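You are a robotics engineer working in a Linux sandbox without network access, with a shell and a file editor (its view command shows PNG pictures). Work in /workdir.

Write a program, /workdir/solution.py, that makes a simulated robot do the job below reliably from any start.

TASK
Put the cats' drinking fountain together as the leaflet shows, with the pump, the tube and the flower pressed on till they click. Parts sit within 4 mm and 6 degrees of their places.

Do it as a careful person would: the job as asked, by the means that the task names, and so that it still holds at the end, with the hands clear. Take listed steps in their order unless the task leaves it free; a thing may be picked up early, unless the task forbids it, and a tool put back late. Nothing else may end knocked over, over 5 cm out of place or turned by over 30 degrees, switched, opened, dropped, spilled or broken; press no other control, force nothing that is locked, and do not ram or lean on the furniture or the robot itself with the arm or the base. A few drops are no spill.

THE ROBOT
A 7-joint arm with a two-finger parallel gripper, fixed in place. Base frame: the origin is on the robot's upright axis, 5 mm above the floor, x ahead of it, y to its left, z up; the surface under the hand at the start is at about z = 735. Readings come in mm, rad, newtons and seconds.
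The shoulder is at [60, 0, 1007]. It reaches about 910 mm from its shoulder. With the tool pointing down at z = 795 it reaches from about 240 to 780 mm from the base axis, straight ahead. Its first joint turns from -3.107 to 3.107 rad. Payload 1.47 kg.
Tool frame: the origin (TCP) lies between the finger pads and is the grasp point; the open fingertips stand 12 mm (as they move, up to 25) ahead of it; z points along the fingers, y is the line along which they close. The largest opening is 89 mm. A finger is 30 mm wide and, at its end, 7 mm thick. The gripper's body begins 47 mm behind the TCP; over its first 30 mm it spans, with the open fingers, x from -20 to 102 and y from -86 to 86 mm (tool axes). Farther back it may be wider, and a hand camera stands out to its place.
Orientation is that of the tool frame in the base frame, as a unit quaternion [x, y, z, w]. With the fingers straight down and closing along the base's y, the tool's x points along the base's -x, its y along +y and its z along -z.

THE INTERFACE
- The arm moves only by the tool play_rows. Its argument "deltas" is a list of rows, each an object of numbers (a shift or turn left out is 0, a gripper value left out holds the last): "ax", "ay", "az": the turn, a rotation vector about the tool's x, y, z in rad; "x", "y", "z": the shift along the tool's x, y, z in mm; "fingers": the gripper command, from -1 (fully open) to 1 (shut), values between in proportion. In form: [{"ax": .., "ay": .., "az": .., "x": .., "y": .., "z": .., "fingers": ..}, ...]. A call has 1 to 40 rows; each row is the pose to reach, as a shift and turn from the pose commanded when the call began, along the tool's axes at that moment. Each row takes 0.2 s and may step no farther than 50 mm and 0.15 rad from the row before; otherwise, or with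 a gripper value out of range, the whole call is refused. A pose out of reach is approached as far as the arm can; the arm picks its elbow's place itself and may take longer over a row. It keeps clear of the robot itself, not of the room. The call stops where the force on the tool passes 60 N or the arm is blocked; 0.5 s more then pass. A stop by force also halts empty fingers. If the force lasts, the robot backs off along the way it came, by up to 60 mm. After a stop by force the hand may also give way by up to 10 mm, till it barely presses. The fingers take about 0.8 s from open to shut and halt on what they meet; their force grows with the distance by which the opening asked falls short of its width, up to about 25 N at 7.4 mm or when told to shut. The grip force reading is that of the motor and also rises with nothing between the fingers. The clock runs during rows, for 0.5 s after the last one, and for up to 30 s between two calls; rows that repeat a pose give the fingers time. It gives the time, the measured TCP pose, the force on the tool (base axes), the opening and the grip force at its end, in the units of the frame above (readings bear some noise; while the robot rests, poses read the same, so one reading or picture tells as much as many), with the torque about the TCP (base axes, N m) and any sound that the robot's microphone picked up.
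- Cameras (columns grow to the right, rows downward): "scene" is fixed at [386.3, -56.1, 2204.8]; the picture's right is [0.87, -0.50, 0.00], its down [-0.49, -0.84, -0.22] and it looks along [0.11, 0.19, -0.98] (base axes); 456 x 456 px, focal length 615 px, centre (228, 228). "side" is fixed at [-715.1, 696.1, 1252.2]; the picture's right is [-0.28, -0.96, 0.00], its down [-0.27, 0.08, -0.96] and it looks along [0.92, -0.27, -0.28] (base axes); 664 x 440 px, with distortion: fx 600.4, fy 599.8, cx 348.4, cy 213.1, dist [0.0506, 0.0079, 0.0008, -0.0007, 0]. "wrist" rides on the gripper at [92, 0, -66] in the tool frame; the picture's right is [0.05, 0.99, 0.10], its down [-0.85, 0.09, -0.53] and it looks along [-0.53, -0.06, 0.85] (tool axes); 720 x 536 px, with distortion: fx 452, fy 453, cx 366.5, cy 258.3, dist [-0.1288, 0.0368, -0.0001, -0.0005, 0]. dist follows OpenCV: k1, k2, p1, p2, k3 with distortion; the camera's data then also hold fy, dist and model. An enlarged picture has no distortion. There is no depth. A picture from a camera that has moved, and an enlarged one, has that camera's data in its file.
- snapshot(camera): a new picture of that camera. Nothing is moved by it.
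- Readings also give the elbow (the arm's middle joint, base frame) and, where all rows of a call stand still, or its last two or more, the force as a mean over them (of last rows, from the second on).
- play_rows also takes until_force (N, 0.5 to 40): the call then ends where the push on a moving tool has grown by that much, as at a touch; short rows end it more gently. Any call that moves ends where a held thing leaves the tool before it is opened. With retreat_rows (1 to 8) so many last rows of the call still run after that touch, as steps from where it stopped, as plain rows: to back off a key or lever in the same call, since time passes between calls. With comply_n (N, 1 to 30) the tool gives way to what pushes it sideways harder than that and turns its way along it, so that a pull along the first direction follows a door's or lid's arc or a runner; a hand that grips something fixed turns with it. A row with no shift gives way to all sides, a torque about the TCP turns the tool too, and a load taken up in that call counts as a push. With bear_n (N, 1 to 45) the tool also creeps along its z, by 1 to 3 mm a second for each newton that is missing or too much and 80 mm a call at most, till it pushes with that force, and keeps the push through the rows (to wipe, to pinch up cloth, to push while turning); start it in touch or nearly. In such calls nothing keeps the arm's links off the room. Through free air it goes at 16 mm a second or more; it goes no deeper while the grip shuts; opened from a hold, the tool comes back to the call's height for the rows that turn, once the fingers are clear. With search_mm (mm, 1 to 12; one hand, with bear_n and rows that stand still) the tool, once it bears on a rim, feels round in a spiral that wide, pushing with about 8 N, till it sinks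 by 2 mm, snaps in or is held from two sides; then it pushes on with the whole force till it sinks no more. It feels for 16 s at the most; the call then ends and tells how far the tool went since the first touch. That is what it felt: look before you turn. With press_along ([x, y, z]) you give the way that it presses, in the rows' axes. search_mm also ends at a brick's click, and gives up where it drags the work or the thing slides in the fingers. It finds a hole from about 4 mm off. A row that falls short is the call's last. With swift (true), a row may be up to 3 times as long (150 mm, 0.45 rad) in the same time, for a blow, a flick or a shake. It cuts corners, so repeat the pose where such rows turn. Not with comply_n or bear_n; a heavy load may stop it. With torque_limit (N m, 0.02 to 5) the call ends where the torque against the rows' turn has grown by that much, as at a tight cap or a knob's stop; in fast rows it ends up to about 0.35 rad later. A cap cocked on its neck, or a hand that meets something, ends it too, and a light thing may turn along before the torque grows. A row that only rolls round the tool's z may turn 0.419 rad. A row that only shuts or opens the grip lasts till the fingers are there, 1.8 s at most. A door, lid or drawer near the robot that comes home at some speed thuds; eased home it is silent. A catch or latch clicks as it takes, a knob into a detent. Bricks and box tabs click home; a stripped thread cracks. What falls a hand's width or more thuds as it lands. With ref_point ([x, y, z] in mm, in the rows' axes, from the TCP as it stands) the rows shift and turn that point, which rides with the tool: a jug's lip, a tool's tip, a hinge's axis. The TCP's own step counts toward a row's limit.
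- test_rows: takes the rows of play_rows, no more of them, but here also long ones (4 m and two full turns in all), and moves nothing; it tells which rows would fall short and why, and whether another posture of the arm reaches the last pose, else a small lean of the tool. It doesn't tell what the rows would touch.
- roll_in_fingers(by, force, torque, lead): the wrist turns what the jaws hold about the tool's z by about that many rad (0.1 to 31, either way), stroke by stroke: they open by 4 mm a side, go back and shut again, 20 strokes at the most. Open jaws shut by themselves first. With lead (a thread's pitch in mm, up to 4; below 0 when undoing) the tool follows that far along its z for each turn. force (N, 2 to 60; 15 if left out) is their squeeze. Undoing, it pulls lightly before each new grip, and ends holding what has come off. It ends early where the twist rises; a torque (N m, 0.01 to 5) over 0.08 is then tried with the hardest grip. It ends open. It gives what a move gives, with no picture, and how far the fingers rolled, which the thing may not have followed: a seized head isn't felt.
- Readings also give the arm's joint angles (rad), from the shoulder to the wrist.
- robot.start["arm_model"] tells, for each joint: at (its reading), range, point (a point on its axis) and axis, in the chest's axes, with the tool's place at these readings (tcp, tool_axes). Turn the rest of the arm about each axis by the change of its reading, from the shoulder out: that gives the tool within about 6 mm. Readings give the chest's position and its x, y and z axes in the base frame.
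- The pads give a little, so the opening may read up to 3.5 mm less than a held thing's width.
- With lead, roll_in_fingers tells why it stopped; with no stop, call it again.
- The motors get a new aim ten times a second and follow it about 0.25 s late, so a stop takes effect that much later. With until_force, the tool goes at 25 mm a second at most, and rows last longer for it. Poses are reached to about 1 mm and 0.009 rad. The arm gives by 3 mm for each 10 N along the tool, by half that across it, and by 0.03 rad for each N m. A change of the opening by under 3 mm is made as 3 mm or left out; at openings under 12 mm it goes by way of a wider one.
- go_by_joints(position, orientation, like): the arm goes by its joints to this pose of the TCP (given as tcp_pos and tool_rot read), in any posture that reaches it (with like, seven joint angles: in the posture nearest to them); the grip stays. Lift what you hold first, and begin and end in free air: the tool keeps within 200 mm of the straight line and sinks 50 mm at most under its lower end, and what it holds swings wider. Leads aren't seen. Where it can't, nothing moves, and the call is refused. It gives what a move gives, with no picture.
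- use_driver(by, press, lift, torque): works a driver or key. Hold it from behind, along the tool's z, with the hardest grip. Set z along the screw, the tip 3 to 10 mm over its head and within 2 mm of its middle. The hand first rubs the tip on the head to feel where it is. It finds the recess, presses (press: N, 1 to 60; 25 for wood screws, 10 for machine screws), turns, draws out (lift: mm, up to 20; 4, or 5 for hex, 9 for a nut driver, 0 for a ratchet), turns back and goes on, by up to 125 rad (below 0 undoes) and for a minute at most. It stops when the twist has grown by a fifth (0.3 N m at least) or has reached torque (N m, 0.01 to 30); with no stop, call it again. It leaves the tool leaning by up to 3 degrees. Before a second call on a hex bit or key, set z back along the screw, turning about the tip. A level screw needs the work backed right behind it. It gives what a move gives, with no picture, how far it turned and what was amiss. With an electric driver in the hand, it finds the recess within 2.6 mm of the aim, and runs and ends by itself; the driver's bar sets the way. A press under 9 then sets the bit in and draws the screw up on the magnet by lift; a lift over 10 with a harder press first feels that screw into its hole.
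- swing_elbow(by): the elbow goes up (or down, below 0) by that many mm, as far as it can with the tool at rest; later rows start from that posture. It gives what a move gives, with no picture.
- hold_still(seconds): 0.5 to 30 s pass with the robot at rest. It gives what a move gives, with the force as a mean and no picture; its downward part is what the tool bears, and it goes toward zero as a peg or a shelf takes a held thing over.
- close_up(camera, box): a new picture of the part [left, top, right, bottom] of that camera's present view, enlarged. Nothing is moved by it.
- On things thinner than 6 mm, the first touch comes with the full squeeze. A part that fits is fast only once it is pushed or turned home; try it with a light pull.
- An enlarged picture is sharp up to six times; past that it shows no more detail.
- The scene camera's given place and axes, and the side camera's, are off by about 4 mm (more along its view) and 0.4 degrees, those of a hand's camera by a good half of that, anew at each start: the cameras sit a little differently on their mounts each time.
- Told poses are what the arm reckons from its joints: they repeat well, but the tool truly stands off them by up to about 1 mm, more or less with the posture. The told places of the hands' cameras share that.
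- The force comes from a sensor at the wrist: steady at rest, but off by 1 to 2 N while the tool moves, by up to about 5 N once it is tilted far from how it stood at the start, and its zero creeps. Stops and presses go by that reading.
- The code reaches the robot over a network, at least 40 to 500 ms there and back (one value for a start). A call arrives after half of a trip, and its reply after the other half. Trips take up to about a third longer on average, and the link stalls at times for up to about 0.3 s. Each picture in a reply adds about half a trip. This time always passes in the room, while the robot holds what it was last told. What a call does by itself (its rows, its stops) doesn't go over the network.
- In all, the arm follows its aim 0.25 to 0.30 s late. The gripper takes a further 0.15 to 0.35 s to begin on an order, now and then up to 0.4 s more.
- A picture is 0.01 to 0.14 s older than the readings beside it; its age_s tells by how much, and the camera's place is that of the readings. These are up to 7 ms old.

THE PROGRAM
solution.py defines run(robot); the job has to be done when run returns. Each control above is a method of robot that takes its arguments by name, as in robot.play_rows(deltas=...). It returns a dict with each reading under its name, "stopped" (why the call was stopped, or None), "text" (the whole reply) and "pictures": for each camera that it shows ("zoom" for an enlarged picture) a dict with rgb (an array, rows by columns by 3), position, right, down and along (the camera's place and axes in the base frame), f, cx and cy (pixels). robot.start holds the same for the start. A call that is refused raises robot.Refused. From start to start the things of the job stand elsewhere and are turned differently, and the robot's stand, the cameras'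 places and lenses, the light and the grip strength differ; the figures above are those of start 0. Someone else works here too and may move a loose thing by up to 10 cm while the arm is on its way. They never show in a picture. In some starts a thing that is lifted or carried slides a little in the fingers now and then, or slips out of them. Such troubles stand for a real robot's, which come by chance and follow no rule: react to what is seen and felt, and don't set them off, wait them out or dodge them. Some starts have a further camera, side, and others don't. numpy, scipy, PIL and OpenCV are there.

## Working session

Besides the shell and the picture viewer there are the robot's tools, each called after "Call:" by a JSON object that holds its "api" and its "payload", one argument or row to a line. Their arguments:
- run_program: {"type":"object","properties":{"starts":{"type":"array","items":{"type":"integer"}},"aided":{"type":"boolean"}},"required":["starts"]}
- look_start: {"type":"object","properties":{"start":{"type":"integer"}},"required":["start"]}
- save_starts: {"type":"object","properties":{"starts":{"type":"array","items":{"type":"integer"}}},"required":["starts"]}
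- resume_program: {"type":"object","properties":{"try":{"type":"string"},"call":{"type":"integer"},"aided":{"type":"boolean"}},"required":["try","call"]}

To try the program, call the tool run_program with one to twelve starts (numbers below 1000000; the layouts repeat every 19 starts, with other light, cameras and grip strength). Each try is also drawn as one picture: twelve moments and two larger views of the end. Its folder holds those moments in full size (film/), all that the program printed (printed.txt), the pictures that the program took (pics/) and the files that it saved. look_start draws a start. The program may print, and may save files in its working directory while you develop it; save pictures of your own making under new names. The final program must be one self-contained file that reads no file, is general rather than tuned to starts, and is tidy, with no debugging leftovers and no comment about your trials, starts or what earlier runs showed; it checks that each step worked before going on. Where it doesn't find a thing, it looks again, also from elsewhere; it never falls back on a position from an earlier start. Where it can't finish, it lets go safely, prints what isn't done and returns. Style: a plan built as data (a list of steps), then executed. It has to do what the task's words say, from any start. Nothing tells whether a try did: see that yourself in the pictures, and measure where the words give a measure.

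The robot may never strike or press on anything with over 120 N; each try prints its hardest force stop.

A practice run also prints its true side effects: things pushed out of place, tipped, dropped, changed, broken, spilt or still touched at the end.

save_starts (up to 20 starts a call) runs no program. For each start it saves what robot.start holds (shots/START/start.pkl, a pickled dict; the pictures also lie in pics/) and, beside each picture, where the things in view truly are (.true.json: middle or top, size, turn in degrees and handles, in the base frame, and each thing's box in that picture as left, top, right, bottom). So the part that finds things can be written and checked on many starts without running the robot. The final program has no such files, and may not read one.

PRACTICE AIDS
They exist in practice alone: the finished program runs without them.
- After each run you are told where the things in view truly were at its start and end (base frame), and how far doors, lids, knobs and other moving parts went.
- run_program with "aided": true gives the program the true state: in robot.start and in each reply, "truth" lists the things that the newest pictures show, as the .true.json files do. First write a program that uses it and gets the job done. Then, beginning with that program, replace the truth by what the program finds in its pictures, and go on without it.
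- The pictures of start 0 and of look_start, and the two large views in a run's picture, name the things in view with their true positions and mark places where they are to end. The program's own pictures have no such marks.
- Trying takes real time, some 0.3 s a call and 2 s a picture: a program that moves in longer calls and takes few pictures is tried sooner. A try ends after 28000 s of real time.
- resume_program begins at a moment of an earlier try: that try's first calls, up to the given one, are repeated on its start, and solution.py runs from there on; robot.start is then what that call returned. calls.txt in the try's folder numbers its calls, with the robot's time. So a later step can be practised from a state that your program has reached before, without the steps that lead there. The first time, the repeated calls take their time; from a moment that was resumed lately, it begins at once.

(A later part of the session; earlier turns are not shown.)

```bash
cd /workdir && cat src/30_vision.py src/40_survey.py
```

```text
# ---------------------------------------------------------------------------- fitting shapes to edges

SIGHT_STEPS = np.geomspace(2, 130, 32)
LEVEL, SPATIAL = (0, 1, 5), (0, 1, 2, 3, 4, 5)    # free axes of a fit: shifts, then turns


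class View:
    """A picture with its camera. A hand camera's view also knows where the fingers are."""

    def __init__(self, picture, correction=np.eye(4), tool=None, opening=0.0):
        self.told = np.eye(4)
        self.told[:3] = np.transpose([picture[k] for k in ("right", "down", "along", "position")])
        self.pose = self.told @ correction
        self.focal = np.array([picture["f"], picture.get("fy", picture["f"])])
        self.centre = np.array([picture["cx"], picture["cy"]]) - 0.5
        self.distortion = np.array(picture.get("dist", np.zeros(5)), float)
        self.tool, self.opening = tool, opening
        self.rgb = np.asarray(picture["rgb"], np.float32)
        self.size = np.array(self.rgb.shape[1::-1])
        self.tones = cv2.GaussianBlur(np.log(self.rgb + 30), (0, 0), 0.8)

    @property
    def eye(self):
        return self.pose[:3, 3]

    def project(self, points):
        local = (points - self.eye) @ self.pose[:3, :3]
        x, y = np.moveaxis(local[..., :2] / np.maximum(local[..., 2:], 1.0), -1, 0)
        k1, k2, p1, p2, k3 = self.distortion
        rr = np.minimum(x * x + y * y, 1.8)
        radial = 1 + rr * (k1 + rr * (k2 + rr * k3))
        bent = [x * radial + 2 * p1 * x * y + p2 * (rr + 2 * x * x),
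                y * radial + 2 * p2 * x * y + p1 * (rr + 2 * y * y)]
        return np.stack(bent, axis=-1) * self.focal + self.centre

    def rays(self, pixels):
        bent = ((np.asarray(pixels, float) - self.centre) / self.focal).reshape(-1, 1, 2)
        flat = cv2.undistortPoints(bent, np.eye(3), self.distortion).reshape(-1, 2)
        return unit(np.c_[flat, np.ones(len(flat))] @ self.pose[:3, :3].T)

    def on_level(self, pixels, height):
        """Where the pixels' rays meet a level plane."""
        rays = self.rays(pixels)
        return self.eye + rays * (height - self.eye[2]) / np.minimum(rays[:, 2:], -0.02)

    def shows(self, pixels, margin=4):
        return np.all((pixels > margin) & (pixels < self.size - 1 - margin), axis=-1)

    @cached_property
    def grain(self):
        """Edge strength (0 to 1) times cosine and sine of twice the edge's direction."""
        soft = cv2.GaussianBlur(self.tones, (0, 0), 1.0)
        gx, gy = (cv2.Sobel(soft, cv2.CV_32F, k, 1 - k) / 8 for k in (1, 0))
        power = (gx * gx + gy * gy).mean(2) + 0.02 ** 2
        grain = np.dstack([(gx * gx - gy * gy).mean(2) / power, (2 * gx * gy).mean(2) / power])
        return cv2.GaussianBlur(grain, (0, 0), 1.2)


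def tints_of(rgb):
    """How light, how red and how warm colours are, on a logarithmic scale."""
    red, green, blue = np.moveaxis(np.log(rgb + 10), -1, 0)
    return np.stack([(red + green + blue) / 3, red - green, (red + green) / 2 - blue], axis=-1)


def sample(image, pixels):
    """Image values at a two-dimensional array of pixel places."""
    return cv2.remap(image, pixels.astype(np.float32), None, cv2.INTER_LINEAR,
                     borderMode=cv2.BORDER_REPLICATE)


def visible_edges(view, part, pose, others=()):
    """The part's edge points that the view shows: places, pixels and normals in the picture."""
    shape = part.shape
    eye = apply(inverse(pose), view.eye) / part.scale
    edges = list(shape.edges)
    for radius, low, high in shape.walls:
        if np.hypot(*eye[:2]) > 1.5 * radius:
            spread = np.arccos(radius / np.hypot(*eye[:2]))
            feet = radius * heading(direction(eye) + np.array([-spread, spread]))
            edges += [line(foot + low * UP, foot + high * UP, 2.5) for foot in feet]
    edges = np.vstack(edges)
    local, tangents = edges[:, :3], edges[:, 3:6]
    sight = unit(eye - local)
    local = local + edges[:, 6:] * unit(np.cross(tangents, sight))
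    lines = local[:, None] + sight[:, None] * SIGHT_STEPS[:, None]
    placed = pose @ np.diag([part.scale] * 3 + [1.0])
    points = apply(placed, local)
    pixels = view.project(points)
    seen = view.shows(pixels) & (shape.distance(lines).min(1) > -0.5)
    lines = apply(placed, lines)
    for other in others:
        seen[seen] = other.distance(lines[seen]).min(1) > -0.5
    if view.tool is not None:
        for spans in finger_boxes(view.opening):
            corners = np.stack(np.meshgrid(*spans), axis=-1).reshape(-1, 3)
            ends = apply(inverse(view.tool), np.vstack([view.eye, points]))
            step = ends[1:] - ends[0] + 1e-9
            limits = np.sort([(corners.min(0) - 1 - ends[0]) / step, (corners.max(0) + 1 - ends[0]) / step], axis=0)
            seen &= limits[0].max(1) > np.minimum(limits[1].min(1), 1)
    along = unit(view.project(apply(placed, local + 0.1 * tangents)) - pixels)
    return points[seen], pixels[seen], (along[:, ::-1] * [1, -1])[seen]


def edge_offsets(view, pixels, normals, reach):
    """How far along its normal each pixel is from an edge of the picture, and how clear that is."""
    steps = np.arange(-reach - 1.5, reach + 1.6, 0.5)
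    across = pixels[:, None] + normals[:, None] * steps[:, None]
    along = (normals[:, ::-1] * [1, -1])[:, None]
    profile = np.mean([sample(view.tones, across + k * along) for k in (-2, 0, 2)], axis=0)
    slope = np.sqrt(((profile[:, 2:] - profile[:, :-2]) ** 2).mean(2))
    before, here, after = slope[:, :-2], slope[:, 1:-1], slope[:, 2:]
    steps = steps[2:-2]
    merit = np.where((here >= before) & (here > after), here, 0) * np.exp(-(steps / reach) ** 2)
    rows, best = np.arange(len(pixels)), merit.argmax(1)
    before, here, after = before[rows, best], here[rows, best], after[rows, best]
    fine = 0.25 * (after - before) / np.maximum(2 * here - before - after, 1e-6)
    return steps[best] + np.clip(fine, -0.5, 0.5), ramp(here, 0.006, 0.035) * (merit[rows, best] > 0)


def nudged(pose, pivot, step):
    return shift(*step[:3]) @ turned_about(pose, pivot, step[3:])


def edge_equations(view, part, pose, others, reach):
    """Edge points, their offsets and weights, and how each offset follows its point's place."""
    points, pixels, normals = visible_edges(view, part, pose, others)
    if len(points) < 12:
        return points[:0], np.zeros(0), np.zeros(0), points[:0]
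    offsets, clarity = edge_offsets(view, pixels, normals, reach)
    weights = clarity / (1 + (offsets / (0.4 * reach)) ** 2)
    slopes = np.stack([((view.project(points + 0.01 * axis) - pixels) * normals).sum(1) / 0.01
                       for axis in np.eye(3)], axis=1)
    return points, offsets, weights, slopes


def support(views, part, pose, others=()):
    """The share of the part's edges that the pictures bear out."""
    marks = []
    for view in views:
        points, pixels, normals = visible_edges(view, part, pose, others)
        if len(points):
            slack = max(1.2, 0.45 * view.focal[0] / np.linalg.norm(points.mean(0) - view.eye))
            offsets, clarity = edge_offsets(view, pixels, normals, 2.5 * slack)
            marks.extend((np.abs(offsets) < slack) * ramp(clarity, 0, 0.4))
    return float(np.sum(marks) / max(len(marks), 40 * len(views)))


def refine(views, part, pose, free=LEVEL, others=(), reaches=(7, 5, 4, 3, 2.5, 2.5)):
    """Moves the pose along the free axes till the part's edges lie on those of the pictures."""
    free = list(free)
    damping = np.diag([0.3] * 3 + [1500.0] * 3)[np.ix_(free, free)]
    for reach in reaches:
        pivot = apply(pose, part.middle)
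        points, offsets, weights, slopes = map(np.concatenate, zip(
            *(edge_equations(view, part, pose, others, reach) for view in views)))
        jacobian = np.c_[slopes, np.cross(points - pivot, slopes)][:, free]
        step = np.zeros(6)
        step[free] = np.linalg.solve(jacobian.T * weights @ jacobian + damping, jacobian.T @ (weights * offsets))
        pose = nudged(pose, pivot, step)
    return pose


def slide_to_edges(view, part, pose, radius, others=()):
    """The level shifts within the radius that best match the picture's edges: merits and poses."""
    points, pixels, normals = visible_edges(view, part, pose, others)
    if len(points) < 12:
        return [(0.0, pose)]
    pitch = 2 * np.linalg.norm(points.mean(0) - view.eye) / view.focal[0]
    grid = np.arange(-(radius // pitch), radius // pitch + 1) * pitch
    moves = np.stack(np.meshgrid(grid, grid), axis=-1).reshape(-1, 2)
    few = slice(None, None, 1 + len(points) // 150)
    rates = np.stack([view.project(points[few] + axis) - pixels[few] for axis in np.eye(3)[:2]])
    grain = sample(view.grain, pixels[few] + np.tensordot(moves, rates, 1))
    nx, ny = normals[few].T
    merit = (grain[..., 0] * (nx * nx - ny * ny) + grain[..., 1] * 2 * nx * ny).mean(1)
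    peaks = []
    for _ in range(4):
        best = moves[merit.argmax()]
        peaks.append((merit.max(), shift(*best, 0) @ pose))
        merit[np.linalg.norm(moves - best, axis=1) < 3 * pitch] = -1
    return peaks


def twists(part, pose):
    """The pose, and slight turns of it about the part's axis if the part is not round."""
    return [pose @ turn(0, 0, 0.02 * k) for k in (range(-22, 23) if part.shape.period else [0])]


def best_fit(views, part, guesses, radius, free=LEVEL, others=(), keep=10):
    """The best fit that starts near any of the guesses: its support and pose."""
    starts = sorted((peak for guess in guesses for peak in slide_to_edges(views[0], part, guess, radius, others)),
                    key=first, reverse=True)
    fits = [refine(views, part, pose, free, others) for _, pose in starts[:keep]]
    return max(((support(views, part, pose, others), pose) for pose in fits), key=first)


def fit_size(view, part, radius):
    """Sets the part's place and scale to the best match of its outline; gives that match's merit."""
    sizes = np.arange(0.84, 1.17, 0.015)
    merit, part.pose, part.scale = max(
        ((*slide_to_edges(view, Part(part.kind, scale=size), part.pose, radius)[0], size) for size in sizes),
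        key=first)
    return merit


def calibrate(sightings, error):
    """Fits the hand camera's error and the parts' size and places to (part, views) pairs; gives that error."""
    newest = sightings[-1][0]
    spread = np.r_[1.0, [2.5] * 3, [0.004] * 3, [30, 30] * len(sightings)]
    total = np.r_[newest.scale, error[:3, 3], rotation_vector(error)]
    for doubt, reach in ((0.14, 7), (0.07, 6), (0, 5), (0, 4), (0, 3), (0, 2.5), (0, 2.5), (0, 2.5)):
        matrix, vector = np.diag(spread ** -2), np.zeros(len(spread))
        vector[1:7] = -total[1:] / spread[1:7] ** 2
        for index, (part, views) in enumerate(sightings):
            for view in views:
                seen = slide_to_edges(view, part, part.pose, doubt * part.shape.radius * (part is newest))[0][1]
                points, offsets, weights, slopes = edge_equations(view, part, seen, (), reach)
                weights = weights * 12 / max(len(weights), 120)
                axes = view.pose[:3, :3]
                jacobian = np.zeros((len(points), len(spread)))
                jacobian[:, :7] = np.c_[dot(slopes, points - seen[:3, 3]) / part.scale,
                                        -slopes @ axes, -np.cross(points - view.eye, slopes) @ axes]
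                jacobian[:, 7 + 2 * index:9 + 2 * index] = slopes[:, :2]
                matrix += jacobian.T * weights @ jacobian
                vector += jacobian.T @ (weights * (offsets + slopes @ (seen - part.pose)[:3, 3]))
        step = np.linalg.solve(matrix, vector)
        total += step[:7]
        error = shift(*total[1:4]) @ turn(*total[4:])
        for (part, views), moved in zip(sightings, step[7:].reshape(-1, 2)):
            part.pose, part.scale = shift(*moved, 0) @ part.pose, total[0]
            for view in views:
                view.pose = view.told @ error
    return error


# ---------------------------------------------------------------------------- finding parts from afar

CELL = 2.5      # pitch of the table's map


def grid_of(radius):
    steps = CELL * np.arange(-(radius // CELL), radius // CELL + 1)
    return np.stack(np.broadcast_arrays(steps[None], steps[:, None], 0.0), axis=-1)


def resting_poses(part, place, turns=24):
    """The poses in which the part can lie with its middle over a place on a level surface."""
    poses = []
    for tilt, height in part.shape.rests:
        period = 2 * np.pi if np.sin(tilt) > 0.1 else part.shape.period
        for yaw in np.arange(0, max(period - 0.01, 0.01), 2 * np.pi / turns):
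            pose = turn(0, 0, yaw) @ turn(0, tilt, 0)
            poses.append(shift(*place + height * part.scale * UP - apply(pose, part.middle) * FLAT) @ pose)
    return poses


def outline_gap(part, pose, cells, sight):
    """How far each cell of a level plane lies outside the part's outline, seen along sight."""
    heights = apply(pose, part.hull)[:, 2]
    return np.min([part.distance(cells + sight * (height - cells[..., 2:]) / sight[2], pose)
                   for height in np.arange(heights.min() + 2, heights.max(), 5)], axis=0)


class TableMap:
    """A picture laid flat on the table, with how much each cell looks like each colour of part."""

    def __init__(self, view, centre):
        self.view, self.centre = view, centre
        self.cells = grid_of(660) + centre
        pixels = view.project(self.cells)
        shown = view.shows(pixels)
        tones = tints_of(sample(view.rgb, pixels))
        near = tones[shown & self.within(centre, 380)]
        near = near[::1 + len(near) // 600]
        alike = np.linalg.norm((near[:, None] - near) / [0.08, 0.025, 0.03], axis=2) < 1
        table_tone = near[alike[alike.sum(1).argmax()]].mean(0)
        lighter, redder, warmer = np.moveaxis(tones - table_tone, -1, 0)
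        blue = ramp(-redder, 0.08, 0.2) * ramp(-redder - warmer, 0.35, 0.6)
        yellow = ramp(warmer, 0.2, 0.5) * ramp(lighter, -1.0, -0.7)
        plain = (1 - blue) * ramp(warmer, 0.5, 0.2)
        neutral = ramp(-warmer - 0.5 * redder, 0.03, 0.1) * plain
        self.likeness = {
            "blue": blue, "yellow": yellow,
            "light": neutral * ramp(lighter, -0.4, -0.2),
            "grey": neutral * ramp(lighter, 0.02, -0.1),
            "dark": plain * ramp(lighter, -0.25, -0.45),
            "black": plain * ramp(lighter, -0.4, -0.75)}
        self.bare = (1 - neutral) * plain * ramp(lighter, -0.7, -0.4) * shown
        self.taken = np.zeros_like(shown)
        self.hidden = ~shown

    def within(self, place, radius):
        return np.linalg.norm((self.cells - place)[..., :2], axis=2) < radius

    def explain(self, part):
        """Marks the cells that a known part covers, so that no other is found there."""
        near = self.within(part.place, 1.3 * part.shape.radius + part.shape.height)
        self.taken[near] |= outline_gap(part, part.pose, self.cells[near], self.view.eye - part.place) < 5

    def search(self, part):
        """How well the part explains the map at best, from 0 to 1, and its pose there."""
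        likeness = np.float32(self.likeness[part.shape.colour] * ~self.taken * ~self.hidden)
        surround = np.float32(np.where(self.taken, 0.8, self.bare * (1 - likeness)))
        allowed = ~np.any([self.hidden, np.abs(stretch(self.cells) - 600) > 380] + [self.within(miss, 25) for miss in part.misses], axis=0)
        patch = grid_of(1.2 * part.shape.radius + 0.6 * part.shape.height + 10)
        sight = self.view.eye - self.centre
        best = 0.0, None
        for pose in resting_poses(part, np.zeros(3)):
            gaps = outline_gap(part, pose, patch, sight)
            inside, rim = gaps < 0.5, (gaps > 4) & (gaps < 10 + 0.1 * part.shape.radius)
            merit = (cv2.filter2D(likeness, -1, np.float32(inside / (inside.sum() + 40)))
                     * ramp(cv2.filter2D(surround, -1, np.float32(rim / rim.sum())), 0.25, 0.95) * allowed)
            merit *= 1.0 if np.isclose(tilt_of(pose), part.shape.rests[0][0]) else 0.85
            if merit.max() > best[0]:
                cell = self.cells[np.unravel_index(merit.argmax(), merit.shape)]
                ray = self.view.eye - cell
                parallax = apply(pose, part.middle)[2] * (ray / ray[2] - sight / sight[2])
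                best = float(merit.max()), shift(*cell + parallax) @ pose
        return best
```

```bash
cd /workdir && cat src/45_hunt.py src/50_arm.py
```

```text
# ---------------------------------------------------------------------------- finding a part that lies anyhow


class Hunt:
    """Searches several views for a part in any pose, by scattering poses and keeping the best."""

    def __init__(self, views, part):
        self.views, self.part = views, part
        self.random = np.random.default_rng(0)
        edges = np.vstack(part.shape.edges)
        edges = edges[::len(edges) // 30]
        self.points, self.tangents = part.scale * edges[:, :3] - part.middle, edges[:, 3:6]
        self.walls = part.scale * np.reshape([(side * radius, height) for radius, low, high in part.shape.walls
                                              for height in np.arange(low + 3, high, 7) for side in (-1, 1)], (-1, 2))
        self.core = part.scale * part.shape.core[:20] - part.middle
        self.likeness = [self.colour_likeness(view) for view in views]

    def colour_likeness(self, view):
        if self.part.tints is None:
            return np.zeros(view.rgb.shape[:2], np.float32)
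        spread = self.part.tints.std(0) + [0.35, 0.05, 0.08]
        misfit = (tints_of(cv2.GaussianBlur(view.rgb, (0, 0), 1.5)) - np.median(self.part.tints, axis=0)) / spread
        return np.float32(1 / (1 + dot(misfit, misfit) ** 2 / 4))

    def merits(self, turns, places, grains):
        """For many poses at once, how well the pictures' edges and colours bear them out."""
        axes, back, places = turns[:, None, :, 2], turns.transpose(0, 2, 1), places[:, None]
        tangents = np.concatenate([self.tangents @ back, np.repeat(axes, len(self.walls), 1)], axis=1)
        merit = 0.0
        for view, grain, likeness in zip(self.views, grains, self.likeness):
            outlines = (self.walls[:, :1] * unit(np.cross(axes, view.eye - places))
                        + (self.walls[:, 1:] - self.part.middle[2]) * axes)
            points = places + np.concatenate([self.points @ back, outlines], axis=1)
            pixels = view.project(points)
            tx, ty = np.moveaxis(unit(view.project(points + tangents) - pixels), -1, 0)
            cosine, sine = np.moveaxis(sample(grain, pixels), -1, 0)
            edge = ((cosine * (ty * ty - tx * tx) - sine * 2 * tx * ty) * view.shows(pixels)).mean(1)
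            colour = sample(likeness, view.project(places + self.core @ back)).mean(1)
            merit = merit + (edge + 0.1) * (colour + 0.3)
        return merit

    def candidates(self, low, high):
        """The likeliest poses with the part's middle in the box from low to high."""
        count, size = 30000, max(self.part.shape.radius, self.part.shape.height / 2)
        places = self.random.uniform(low, high, (count, 3))
        turns = Rotation.from_quat(self.random.normal(size=(count, 4))).as_matrix()
        if self.part.shape.is_plate:
            angles = self.random.uniform(-1, 1, (count, 3)) * [np.pi, 0.5, 0.5]
            turns = Rotation.from_euler("zyx", angles).as_matrix()
        for blur, scatter, rounds, keep in ((6, 0, 0, 4000), (5, 7, 12, 800), (3, 4, 30, 150), (1, 2, 60, 40)):
            grains = [cv2.GaussianBlur(view.grain, (0, 0), blur) for view in self.views]
            merit = self.merits(turns, places, grains)
            for _ in range(rounds):
                steps = scatter * self.random.normal(size=(2, len(places), 3)) * self.random.random((2, len(places), 1))
                tried = Rotation.from_rotvec(1.5 * steps[0] / size).as_matrix() @ turns, places + steps[1]
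                gained = self.merits(*tried, grains)
                better = gained > merit
                turns[better], places[better], merit[better] = tried[0][better], tried[1][better], gained[better]
            order = np.argsort(-merit)
            bins = np.c_[places, size * turns[:, :, 2]][order] // 6
            order = order[np.sort(np.unique(bins, axis=0, return_index=True)[1])][:keep]
            turns, places = turns[order], places[order]
        return [shift(*place) @ turn(*Rotation.from_matrix(matrix).as_rotvec()) @ shift(*-self.part.middle)
                for matrix, place in zip(turns, places)]


# ---------------------------------------------------------------------------- moving the arm


class Trouble(Exception):
    """A step did not go as planned."""


class Slipped(Trouble):
    """The load has left the fingers."""


class Arm:
    """Moves the tool through poses of the base frame."""

    def __init__(self, robot):
        self.robot, self.reading = robot, robot.start
        self.aim = self.pose    # the pose last commanded, from which rows are counted
        self.clicks = 0

    @property
    def pose(self):
        return shift(*self.reading["tcp_pos"]) @ turn(*Rotation.from_quat(self.reading["tool_rot"]).as_rotvec())

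    @property
    def opening(self):
        return float(np.clip(self.reading["gripper_width"], 0, WIDE_OPEN))

    @property
    def force(self):
        return np.array(self.reading["wrist_force"], float)

    def play(self, poses, opening=None, **options):
        """Goes through the poses; gives the reason if it was stopped on the way."""
        for start in range(0, len(poses), 40):
            batch = poses[start:start + 40]
            steps = [inverse(self.aim) @ pose for pose in batch]
            numbers = np.round([(*step[:3, 3], *rotation_vector(step)) for step in steps], 5)
            rows = [dict(zip(("x", "y", "z", "ax", "ay", "az"), row)) for row in numbers.tolist()]
            if opening is not None:
                rows[0]["fingers"] = float(np.clip(1 - 2 * opening / WIDE_OPEN, -1, 1))
            try:
                self.reading = self.robot.play_rows(deltas=rows, **options)
            except self.robot.Refused as refusal:
                raise Trouble(f"a move was refused: {refusal}") from refusal
            self.clicks += any(sound in str(self.reading.get("heard")) for sound in ("snap", "click"))
            stopped, reached = self.reading["stopped"], self.pose
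            gap, angle = difference(batch[-1], reached)
            if not stopped:
                trust = 0.25 * (gap < 3 and np.linalg.norm(self.force) < 3)
                self.aim = shift(*trust * (reached - batch[-1])[:3, 3]) @ batch[-1]
            else:
                self.aim = shift(*(reached - batch[-1])[:3, 3]) @ batch[-1] if angle < 0.015 else reached
                if "left the tool" in stopped:
                    raise Slipped("the part slipped out of the fingers")
                return stopped
        return None

    def straight(self, goal, step):
        gap, angle = difference(self.aim, goal)
        count = int(max(gap / step, angle / 0.13)) + 1
        way, rotation = (goal - self.aim)[:3, 3], rotation_vector(inverse(self.aim) @ goal)
        return [shift(*way * k) @ self.aim @ turn(*rotation * k) for k in np.arange(1, count + 1) / count]

    def follow(self, poses, opening=None):
        stopped = self.play(poses, opening)
        if stopped:
            raise Trouble(f"a move was stopped: {stopped}")

    def move(self, goal, step=25):
        if np.any(np.greater(difference(self.aim, goal), (0.2, 0.002))):
            self.follow(self.straight(goal, step))

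    def feel(self, goal, force=4.0, step=2.0):
        """Moves gently toward the goal; tells whether it touched something first."""
        return self.play(self.straight(goal, step), until_force=force) is not None

    def grip(self, opening):
        self.play([self.aim], opening)

    def squeeze(self, opening):
        """Shuts the fingers to the opening and waits till they rest, as a soft part gives way in fits."""
        for _ in range(10):
            before = self.opening
            with suppress(Slipped):
                self.grip(opening)
                if abs(self.opening - before) < 0.2:
                    return

    def arc(self, start, goal, step):
        """Poses that swing round the shoulder from start to goal without winding up the wrist."""
        def polar(pose):
            bearing = azimuth(pose[:3, 3])
            local = turn(0, 0, -bearing) @ pose
            lean = swing(-UP, local[:3, 2])
            roll = direction((turn(*-lean) @ local)[:3, 0])
            return np.r_[stretch(pose[:3, 3]), bearing, pose[2, 3], roll, lean]

        def between(share):
            reach, bearing, height, roll, *lean = here + share * (there - here)
            reach -= 0.8 * share * (1 - share) * abs(there[0] - here[0])
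            return (shift(*SHOULDER * FLAT) @ turn(0, 0, bearing) @ shift(reach, 0, height)
                    @ turn(*lean) @ pointing_down(roll))

        here, there = polar(start), polar(goal)
        wrist_roll = self.reading["joint angles"][6]
        here[3] = wrap(here[3] + wrist_roll) - wrist_roll
        coarse = [between(share) for share in np.linspace(0, 1, 11)]
        count = int(10 * np.max([np.divide(difference(a, b), (step, 0.13)) for a, b in zip(coarse, coarse[1:])])) + 1
        return [between(share) for share in np.linspace(0, 1, count + 1)]
```

```bash
cd /workdir && cat src/60_cell.py src/70_handling.py
```

```text
# ---------------------------------------------------------------------------- the work place

ROUGH_TABLE_HEIGHT = 735.0
SURVEY_ORDER = ("bowl", "dish", "basket", "filter", "filter", "flower", "sponge", "pump", "tube")


def cheapest(options, extra_cost=lambda option: 0.0):
    """Of (cost, option) pairs, the one whose cost with the extra cost is least; (inf, None) if none will do."""
    best = np.inf, None
    for cost, option in sorted(options, key=first)[:600]:
        if cost >= best[0]:
            break
        best = min(best, (cost + extra_cost(option), option), key=first)
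    return best


class Workplace:
    """What is known of the table and the parts, and the ways to look at them and move among them."""

    def __init__(self, robot):
        self.robot, self.arm = robot, Arm(robot)
        self.parts = [Part(kind) for kind in SURVEY_ORDER]
        self.bowl = self.parts[0]
        self.table = ROUGH_TABLE_HEIGHT
        self.camera = inverse(self.arm.pose) @ View(robot.start["pictures"]["wrist"]).pose
        self.camera_error, self.scene_error = np.eye(4), np.zeros(3)
        scene = View(robot.start["pictures"]["scene"])
        self.centre = scene.on_level([scene.size / 2], self.table)[0]
        self.sightings = []                 # (part, views) pairs on which the hand camera is calibrated
        self.load, self.held = None, None   # the part in the fingers, and its pose in the tool frame

    def known(self, *but):
        return [part for part in self.parts if part.pose is not None and part not in (*but, self.load)]

    def on_table(self, place):
        return place * FLAT + self.table * UP

    # -- moving

    def hand(self, tool, opening):
        return apply(tool, np.vstack([hand_skin(round(opening)), apply(self.camera, CAMERA_SKIN)]))

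    def crowding(self, tool, opening, parts):
        """The cost of how near the hand comes to the table and the parts; infinite if it touches."""
        points, joints = self.hand(tool, opening), wrist_joints(tool)
        if min(points[:, 2].min(), joints[:, 2].min() - JOINT_RADIUS) < self.table + 1:
            return np.inf
        cost = 0.0
        for part in parts:
            hull = apply(part.pose, part.hull)
            near = points[np.all((points > hull.min(0) - 14) & (points < hull.max(0) + 14), axis=1)]
            gap = min(part.distance(near).min(initial=14), part.distance(joints).min() - JOINT_RADIUS)
            if gap < 1.5:
                return np.inf
            cost += 1.5 * ramp(gap, 14, 1.5) ** 3
        return cost

    def ceiling(self):
        """A height that passes over all the parts."""
        return max([part.top for part in self.known()] + [self.table + 85]) + 16

    def aloft(self, tool):
        """The tool's pose, raised to pass over the parts: over all, or with a load over those nearby."""
        points = np.vstack([self.hand(tool, self.arm.opening if self.load else 20),
                            wrist_joints(tool) - JOINT_RADIUS * UP])
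        if not self.load:
            return raised(tool, max(self.ceiling() - points[:, 2].min(), 0))
        hull = self.load.hull
        points = np.vstack([points, apply(tool @ self.held, np.vstack([hull, hull * [0.4, 0.4, 1]]))])
        lift = self.table + (25 if len(self.known()) == len(self.parts) - 1 else 100) - points[:, 2].min()
        for part in self.known():
            near = np.linalg.norm((points - part.place) * FLAT, axis=1) < part.extent + 45
            lift = max(lift, part.top + 16 - points[near, 2].min(initial=np.inf))
        return raised(tool, max(lift, 0))

    def travel(self, goal, opening=None):
        """Up, over and down to the goal."""
        if level_gap(self.arm.aim, goal) > 5 or difference(self.arm.aim, goal)[1] > 0.05:
            path = [self.aloft(pose) for pose in self.arm.arc(self.arm.aim, goal, 25 if self.load else 35)]
            heights, index = np.array(path)[:, 2, 3], np.arange(len(path))
            smooth = (heights - 25 * np.abs(index[:, None] - index)).max(1)
            path = [raised(pose, lift) for pose, lift in zip(path, smooth - heights)]
            self.arm.move(path[0])
            self.arm.follow(path[1:], opening)
        self.arm.move(goal)
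        if opening is not None and abs(opening - self.arm.opening) > 3:
            self.arm.grip(opening)

    # -- looking

    def view(self):
        picture = self.robot.snapshot(camera="wrist")["pictures"]["wrist"]
        return View(picture, self.camera_error, self.arm.pose, self.arm.opening)

    def view_of(self, place, side=0.0, distance=230, lean=0.0):
        """Takes the hand camera to a view of the place; side is its turn away from the far side."""
        options = []
        for turned, leaning, above in product(around(24), (0, 0.25, 0.5, 0.7), (0.08, 0.3)):
            sight = self.camera[:3, :3] @ [0, -np.sin(above), np.cos(above)]
            tool = (shift(*place) @ pointing_down(azimuth(place) + side + turned, leaning)
                    @ shift(*-self.camera[:3, 3] - distance * sight))
            sight = tool[:3, :3] @ sight
            tool = shift(*sight / sight[2] * (self.aloft(tool) - tool)[2, 3]) @ tool
            cost = abs(wrap(turned)) + 2 * abs(leaning - lean) + 3 * (0.3 - above if self.load else above)
            cost += 2 * ramp(stretch(apply(tool, self.camera[:3, 3])), 780, 900)
            options.append((cost + 0.5 * posture(tool)[0], tool))
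        _, tool = cheapest(options)
        if tool is None:
            raise Trouble("the hand camera cannot get near enough")
        self.travel(self.aloft(tool), None if self.load else WIDE_OPEN)
        return self.view()

    def park(self):
        """Swings the arm aside, clear of the parts and of the scene camera's view."""
        bearing = azimuth(self.centre) - 1.5
        self.travel(shift(*SHOULDER + 420 * heading(bearing) - 50 * UP) @ pointing_down(bearing))

    def scene_view(self):
        self.park()
        view = View(self.robot.snapshot(camera="scene")["pictures"]["scene"])
        view.pose = shift(*self.scene_error) @ view.pose
        return view

    def spot(self, view, centre, wanted):
        """Looks for the wanted parts in a view from afar; those that do not show become unknown."""
        table = TableMap(view, self.on_table(centre))
        for part in self.known(*wanted):
            table.explain(part)
        for part in wanted:
            merit, part.pose = table.search(part)
            note("spot", part.kind, merit, part.pose is not None and part.place)
            if merit < 0.25:
                part.pose = None
                continue
            if part is self.bowl:
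                fit_size(view, part, 30)
                self.rescale(part.scale)
            part.pose = best_fit([view], part, [part.pose], 0.25 * part.shape.radius, keep=1)[1]
            table.explain(part)

    def survey(self, needed):
        """Finds the loose parts in the scene camera's picture, and the needed one from the hand's if not."""
        self.spot(self.scene_view(), self.centre, [part for part in self.parts if not part.seated])
        for aside in (-0.55, 0, 0.55):
            if needed.pose is None:
                centre = self.on_table(SHOULDER + 560 * heading(azimuth(self.centre) + aside))
                self.spot(self.view_of(centre, distance=460, lean=0.5), centre, [needed])

    def rescale(self, scale):
        for part in self.parts:
            part.scale = scale

    def calibrate_on(self, part, views):
        """Refines the hand camera's error and the parts' size on an upright part; tells whether its views agree."""
        sightings = [(replace(seen), its_views) for seen, its_views in self.sightings + [(part, views)]]
        error, fitted = calibrate(sightings, self.camera_error), sightings[-1][0]
        note("calibrated", self.table, "%.4f" % fitted.scale, error[:3, 3], [support([view], fitted, fitted.pose) for view in views])
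        if min(support([view], fitted, fitted.pose) for view in views) < 0.45:
            return False
        self.sightings, self.camera_error, part.pose = sightings, error, fitted.pose
        self.rescale(fitted.scale)
        return True

    def has_room(self, part, pose):
        """Whether the part could be at the pose without lying inside the table or another part."""
        core = replace(part, pose=pose).core
        return core[:, 2].min() > self.table - 2 and all(other.distance(core).min() > -2 for other in self.known(part))

    def find_lying(self, part, place):
        """Looks for the part at rest on the table near the place."""
        view = self.view_of(place + 15 * UP, distance=200 + 0.6 * part.shape.radius)
        quality, pose = best_fit([view], part, resting_poses(part, place, 90), 22, others=self.known())
        note("locate", part.kind, quality, pose[:3, 3], tilt_of(pose))
        if quality > 0.65 and self.has_room(part, pose):
            part.pose = pose
            part.tints = tints_of(sample(view.rgb, view.project(part.core[None]))[0])

    def find_anyhow(self, part, place):
        """Looks from three sides for the part in any pose near the place."""
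        turned = 0.5 * len(part.misses)
        views = [self.view_of(place + 35 * UP, side + turned, 270 + 0.5 * part.shape.radius) for side in (-2.5, -0.5, 1.5)]
        guesses = Hunt(views, part).candidates(place - [95, 95, -8], place + [95, 95, self.ceiling() - self.table])
        fits = [refine(views, part, guess, SPATIAL, self.known()) for guess in guesses]
        quality, pose = max(((support(views, part, pose, self.known()) * self.has_room(part, pose), pose)
                             for pose in fits), key=first)
        note("hunt", part.kind, quality, apply(pose, part.middle), np.degrees(tilt_of(pose)), "at", place)
        if quality > 0.55:
            upside_down = part.kind == "sponge" and pose[2, 2] < 0
            part.pose = pose @ turned_about(np.eye(4), part.middle, [np.pi * upside_down, 0, 0])

    def places_to_look(self, part):
        """Where the part was last, then where surveys show something like it, and the bowl."""
        if part.pose is not None:
            yield part.place
        for _ in range(2):
            self.survey(part)
            if part.pose is not None:
                yield part.place
            yield self.bowl.place

    def locate(self, part):
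        """Finds a loose part's exact pose with the hand camera."""
        part.misses.clear()
        for place in map(self.on_table, self.places_to_look(part)):
            part.pose = None
            part.misses.append(place)
            for find in (self.find_lying, self.find_anyhow):
                find(part, place)
                if part.pose is not None:
                    part.misses.clear()
                    return
        raise Trouble(f"the {part.kind} was not found")


# ---------------------------------------------------------------------------- taking and placing parts

# Per kind: the width between the pads, and the heights at which to take it, the best first.
GRIP_SPOTS = {"pump": (44, (16, 20, 24)), "sponge": (58, (12, 16, 20)), "tube": (18, (66, 58, 44)),
              "basket": (30, (18, 23)), "filter": (28, (19.5, 23)), "dish": (31, (22, 26)),
              "flower": (52, (18, 22))}
TAB_THICKNESS = 12
SQUEEZE = {"sponge": 11.0}


@dataclass
class Grip:
    tool: np.ndarray    # the tool's pose in the part's frame
    width: float        # of the part, between the pads
    opening: float      # of the fingers, before and after


def grips_of(part, awkward):
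    """The ways to take the part as it lies, each with a cost; the awkward ones only on demand."""
    width, heights = GRIP_SPOTS[part.kind]
    axis, is_filter, spins = part.pose[:3, 2], part.kind == "filter", (0,)
    if abs(axis[2]) > 0.85 or part.shape.is_plate:
        frame = part.pose @ turn(np.pi * (axis[2] < 0), 0, 0)
        yaws, leans, pads = around(4 if is_filter else 24), (0, 0.22, 0.4, 0.55, 0.7), ((0, 6),)
        if awkward:
            leans, pads = leans + (-0.25, -0.5), pads + ((-8, 6), (8, 6))
    else:
        frame = turn(0, 0, direction(axis))
        yaws, leans = around(2), (0, 0.3, -0.3, 0.6, -0.6, 0.8, 0.95, 1.1)
        pads = ((0, 6), (-7, 6), (7, 6), (-8, 3), (8, 3), (-10, 3), (-11, 2))
        if awkward:
            spins = (0, -0.2, 0.2, -0.4, 0.4)
    for yaw, lean, spin, (rank, height), (offset, bite) in product(yaws, leans, spins, enumerate(heights), pads):
        across = is_filter and abs(np.cos(yaw)) > 0.5
        held = part.scale * (TAB_THICKNESS if across else width)
        tool = turn(0, 0, spin) @ inverse(part.pose) @ frame @ pointing_down(yaw, lean)
        tool[:3, 3] = part.scale * np.array([0, TAB_Y * is_filter, height])
        cost = 0.3 * rank + 0.02 * abs(offset) + 0.05 * (6 - bite) + 0.5 * across + 2 * abs(spin)
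        yield cost, Grip(tool @ shift(-offset, 0, bite - fingertip(held)), held, held + (6 if awkward else 10))


class Handler(Workplace):
    """Takes parts, watches them in the fingers and lets them go."""

    def __init__(self, robot):
        super().__init__(robot)
        self.grip = None        # in which the load was taken
        self.firm = 0.0         # the opening at which the fingers halted on it
        self.worktop = None     # outline of the area that is known to be table

    # -- choosing

    def strain(self, tools):
        """The cost for the arm to work at each tool pose and to rise from it."""
        lean = np.arccos(np.clip(-tools[..., 2, 2], -1, 1))
        above = tools.copy()
        above[..., 2, 3] = np.maximum(self.ceiling() + 40, tools[..., 2, 3] + 65)
        return np.where(lean < 1.15, lean ** 2 + 0.5 * (lean + posture(tools)[0] + posture(above)[0]), np.inf)

    def tightness(self, pose, grip, parts):
        """The crowding of the hand, from open to shut, round a part at the pose."""
        swing_out = shift(0, 0, fingertip(grip.width) - fingertip(grip.opening))
        return self.crowding(pose @ grip.tool @ swing_out, grip.opening, parts)

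    def blindness(self, tool, parts):
        """The cost of a part that stands between the hand camera and the fingertips."""
        sight = apply(tool, np.linspace(self.camera[:3, 3], 30 * UP, 24))
        return 1.5 * any(part.distance(sight).min() < 5 for part in parts)

    def choose_grip(self, part, pose, goals, awkward=False):
        """The cost of the best way to take the part from the pose to one of the goals, and its grip."""
        lying, others = replace(part, pose=pose), self.known(part)
        costs, grips = zip(*grips_of(lying, awkward))
        costs = costs + self.strain(pose @ np.array([grip.tool for grip in grips]))
        picks = [(cost + self.tightness(pose, grip, others + [lying]) + self.blindness(pose @ grip.tool, others), grip)
                 for cost, grip in zip(costs, grips) if cost < np.inf]
        pairs = [(cost + more, (goal, grip)) for cost, grip in sorted(picks, key=first)[:400] if cost < np.inf
                 for more, goal in self.rate_goals(goals, grip)]
        cost, pair = cheapest(pairs, lambda pair: self.tightness(*pair, others))
        return cost, pair and pair[1]

    def rate_goals(self, goals, grip):
        strains = self.strain(np.array([goal for _, goal in goals]).reshape(-1, 4, 4) @ grip.tool)
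        return [(cost + strain, goal) for (cost, goal), strain in zip(goals, strains)]

    def choose_goal(self, goals):
        """The best of the (cost, pose) goals for the load as it sits in the fingers now."""
        grip = replace(self.grip, tool=inverse(self.held))
        rated = [(cost + 0.1 * difference(goal @ grip.tool, self.arm.aim)[1], goal)
                 for cost, goal in self.rate_goals(goals, grip)]
        _, goal = cheapest(rated, lambda goal: self.tightness(raised(goal, 5), grip, self.known()))
        if goal is None:
            raise Trouble(f"the {self.load.kind} cannot be placed as it is held")
        return goal

    def inset(self, place):
        return cv2.pointPolygonTest(self.worktop, place[:2].tolist(), True)

    def free_spots(self, part, count):
        """Places on the table, apart from each other, with room for the part and the hand."""
        cells = (grid_of(500)[::8, ::8] + self.on_table(self.bowl.place)).reshape(-1, 3)
        room = np.min([np.linalg.norm((cells - other.place) * FLAT, axis=1) - other.extent
                       for other in self.known(part)], axis=0) - part.extent
        inset = np.array([self.inset(cell) for cell in cells])
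        cost = (ramp(room, 120, 0) ** 2 + 5 * ramp(room, 10, -60) + 5 * ramp(inset - part.extent, 15, -60)
                + np.abs(stretch(cells) - 520) / 300 + 5 * (stretch(cells) > stretch(self.bowl.place)))
        spots = []
        for _ in range(count):
            spots.append(cells[cost.argmin()])
            cost[np.linalg.norm(cells - spots[-1], axis=1) < 80] = np.inf
        return spots

    # -- taking

    def take(self, part, grip):
        """Comes down on the part, checking on the way that it still lies there, grips it and lifts it."""
        self.travel(self.aloft(raised(part.pose @ grip.tool, 45)), WIDE_OPEN)
        views = [self.confirm(part)]
        self.arm.grip(grip.opening)
        self.reach_down(part, raised(part.pose @ grip.tool, 30), 5)
        views.append(self.confirm(part))
        if len(self.sightings) < 3 and tilt_of(part.pose) < 1e-3:
            self.calibrate_on(part, views)
        self.reach_down(part, part.pose @ grip.tool, 3)
        squeeze = SQUEEZE.get(part.kind, 0)
        self.arm.squeeze(grip.width - (squeeze or 12))
        note("gripped", part.kind, self.arm.opening, grip.width, self.arm.reading["finger_force"], self.arm.reading["t"], self.arm.pose[:3, 3])
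        self.load, self.held, self.grip, self.firm = part, inverse(grip.tool), grip, self.arm.opening
        if not -4.5 - squeeze < self.arm.opening - grip.width < 4.5:
            self.let_go()
            raise Trouble(f"the fingers did not close on the {part.kind}")
        if self.arm.feel(raised(self.arm.aim, 20), force=9, step=4):
            self.let_go()
            raise Trouble(f"the {part.kind} did not come up")
        self.rise()
        self.watch_load(self.view())

    def reach_down(self, part, tool, step):
        self.arm.move(raised(tool, (self.arm.aim - tool)[2, 3]))
        if self.arm.feel(tool, step=step) and (self.arm.pose - tool)[2, 3] > 2:
            self.rise()
            raise Trouble(f"the hand met something on its way to the {part.kind}")

    def confirm(self, part):
        view = self.view()
        quality, pose = best_fit([view], part, [part.pose], 4, others=self.known(part))
        note("confirm", part.kind, quality, (pose - part.pose)[:3, 3])
        if quality > 0.45:
            part.pose = pose
        elif len(visible_edges(view, part, part.pose, self.known(part))[0]) > 40:
            self.rise()
            part.pose = None
            raise Trouble(f"the {part.kind} no longer lies where it did")
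        return view

    def load_seen(self, view):
        """Whether the load shows in the fingers; follows it if it has slid."""
        squash = np.diag([1, self.arm.opening / self.grip.width if self.load.kind in SQUEEZE else 1, 1, 1])
        expected = view.tool @ squash @ self.held
        quality, pose = best_fit([view], self.load, [expected], 3, SPATIAL)
        if quality < 0.75:
            pivot = shift(0, 0, fingertip(view.opening) - 8)
            guesses = [view.tool @ shift(0, 0, slid) @ pivot @ turn(0, tipped, 0) @ inverse(pivot) @ squash @ self.held
                       for slid in np.arange(-6, 13, 3) for tipped in np.arange(-0.3, 0.31, 0.05)]
            quality, pose = max((quality + 0.05, pose), best_fit([view], self.load, guesses, 10, SPATIAL), key=first)
        self.load.pose = pose @ inverse(expected) @ view.tool @ self.held
        note("in hand", quality, support([view], self.load, expected), (inverse(view.tool) @ self.load.pose - self.held)[:3, 3], view.tool[:3, :3].T @ rotation_vector(pose @ inverse(expected)))
        if quality > 0.45:
            self.held = inverse(view.tool) @ self.load.pose
        return quality > 0.45

    def watch_load(self, view):
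        if self.load_seen(view):
            return
        if self.arm.opening < self.firm - 1.5:
            raise Slipped(f"the {self.load.kind} is no longer in the fingers")
        raise Trouble(f"the {self.load.kind} does not sit in the fingers as it did")

    # -- putting down

    def rise(self):
        self.arm.move(self.aloft(raised(self.arm.aim, 5)), step=15)

    def let_go(self):
        self.load.pose = self.arm.pose @ self.held
        self.load = None
        self.arm.grip(self.grip.opening)
        self.rise()

    def any_rests(self, part):
        """(cost, pose) goals for setting the part down somewhere, the more upright the better."""
        goals = []
        for (rank, spot), tilt in product(enumerate(self.free_spots(part, 2)), np.linspace(0, np.pi, 9)):
            tipped = turn(0, tilt, 0) @ shift(*-part.middle)
            tipped = raised(tipped, -replace(part, pose=tipped).core[:, 2].min())
            goals += [(0.3 * rank + 4 * tilt, shift(*spot) @ turn(0, 0, yaw) @ tipped @ turn(0, 0, spin))
                      for yaw, spin in product(around(8), around(1 if part.shape.is_plate else 12))]
        return goals

    def put_down(self, goals=()):
        """Sets the load on the table: in one of the goals, or else wherever there is room."""
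        self.rise()
        goals = [*goals, *((cost + 20, pose) for cost, pose in self.any_rests(self.load))]
        self.travel(self.aloft(self.choose_goal(goals) @ inverse(self.held)))
        self.load_seen(self.view())
        tool = self.choose_goal(goals) @ inverse(self.held)
        self.travel(self.aloft(tool))
        self.arm.feel(raised(tool, -6), force=3)
        self.let_go()

    def touch_down(self, places, doubt, way=np.zeros(3)):
        """Sets the shut fingertips on one of the places, with room to go the way; gives how much higher it was."""
        stances = [(0.3 * rank + (lean > 0), shift(*place) @ pointing_down(yaw, lean) @ shift(13.0 * (lean > 0), 0, -fingertip(0)))
                   for (rank, place), yaw, lean in product(enumerate(places), around(24), (0, 0.25, 0.5, 0.7))]
        costs, tools = map(np.array, zip(*stances))
        _, tool = cheapest(zip(costs + self.strain(tools) + self.strain(shift(*way) @ tools), tools),
                           lambda tool: self.crowding(raised(tool, 4), 0, self.known()))
        if tool is None:
            raise Trouble("the place to touch is out of reach")
        self.travel(self.aloft(raised(tool, doubt)), 0)
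        if self.arm.feel(raised(tool, doubt), step=5) or not self.arm.feel(raised(tool, -doubt), 3, step=1.5):
            self.rise()
            raise Trouble("the fingertips did not touch where they should")
        return (self.arm.pose - tool)[2, 3]

    def slide_aside(self, part):
        """Slides the part under the fingertips to where it has more room and is in easier reach."""
        def hindrance(way):
            place = part.place + way
            blocked = not all(self.has_room(part, shift(*share * way) @ part.pose) for share in (0.3, 0.6, 1, 1.15))
            room = min(other.distance(place + np.outer([0, 30, 60], UP)).min() for other in self.known(part))
            return (1000 * blocked + 2 * max(abs(stretch(place) - 500) - 150, 0) + 2 * max(75 - room, 0)
                    + 2 * max(20 - self.inset(place), 0) + 0.3 * np.linalg.norm(way))

        way = min((length * heading(yaw) for yaw in around(24) for length in (15, 30, 55, 90)), key=hindrance)
        cells = grid_of(4 * CELL).reshape(-1, 1, 3) * part.extent / (5 * CELL) + part.place * FLAT
        columns = cells + np.outer(np.arange(part.top, self.table, -1.0), UP)
        tops = [column[solid.argmax()] for column, solid in zip(columns, part.distance(columns) < 0) if solid.any()]
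        best = part.place + 0.5 * part.extent * part.shape.is_plate * unit(way)
        note("slide", part.kind, way)
        self.touch_down(sorted(tops, key=lambda top: np.linalg.norm((top - best) * FLAT))[:8], 10, way)
        self.arm.move(raised(self.arm.aim, -2.5))
        start = self.arm.pose
        self.arm.feel(shift(*way) @ self.arm.aim, force=10, step=5)
        part.pose = shift(*(self.arm.pose - start)[:3, 3] * FLAT) @ part.pose
        self.rise()

    def rearrange(self, part, goals):
        """Lays or slides the part elsewhere, so that from there it can be taken to a goal."""
        stages = [(self.choose_grip(part, pose, goals)[0] + 0.5 * rank, pose)
                  for rank, spot in enumerate(self.free_spots(part, 2)) for pose in resting_poses(part, spot, 12)]
        stages = [(cost, pose @ turn(0, 0, spin)) for cost, pose in stages if cost < np.inf
                  for spin in around(1 if part.kind == "filter" else 24)]
        for places, awkward in ((stages, False), (stages, True), (self.any_rests(part), True)):
            _, grip = self.choose_grip(part, part.pose, places, awkward)
            note("rearrange", part.kind, len(places), awkward, grip is not None)
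            if grip:
                self.take(part, grip)
                self.put_down(stages)
                return
        self.slide_aside(part)
```

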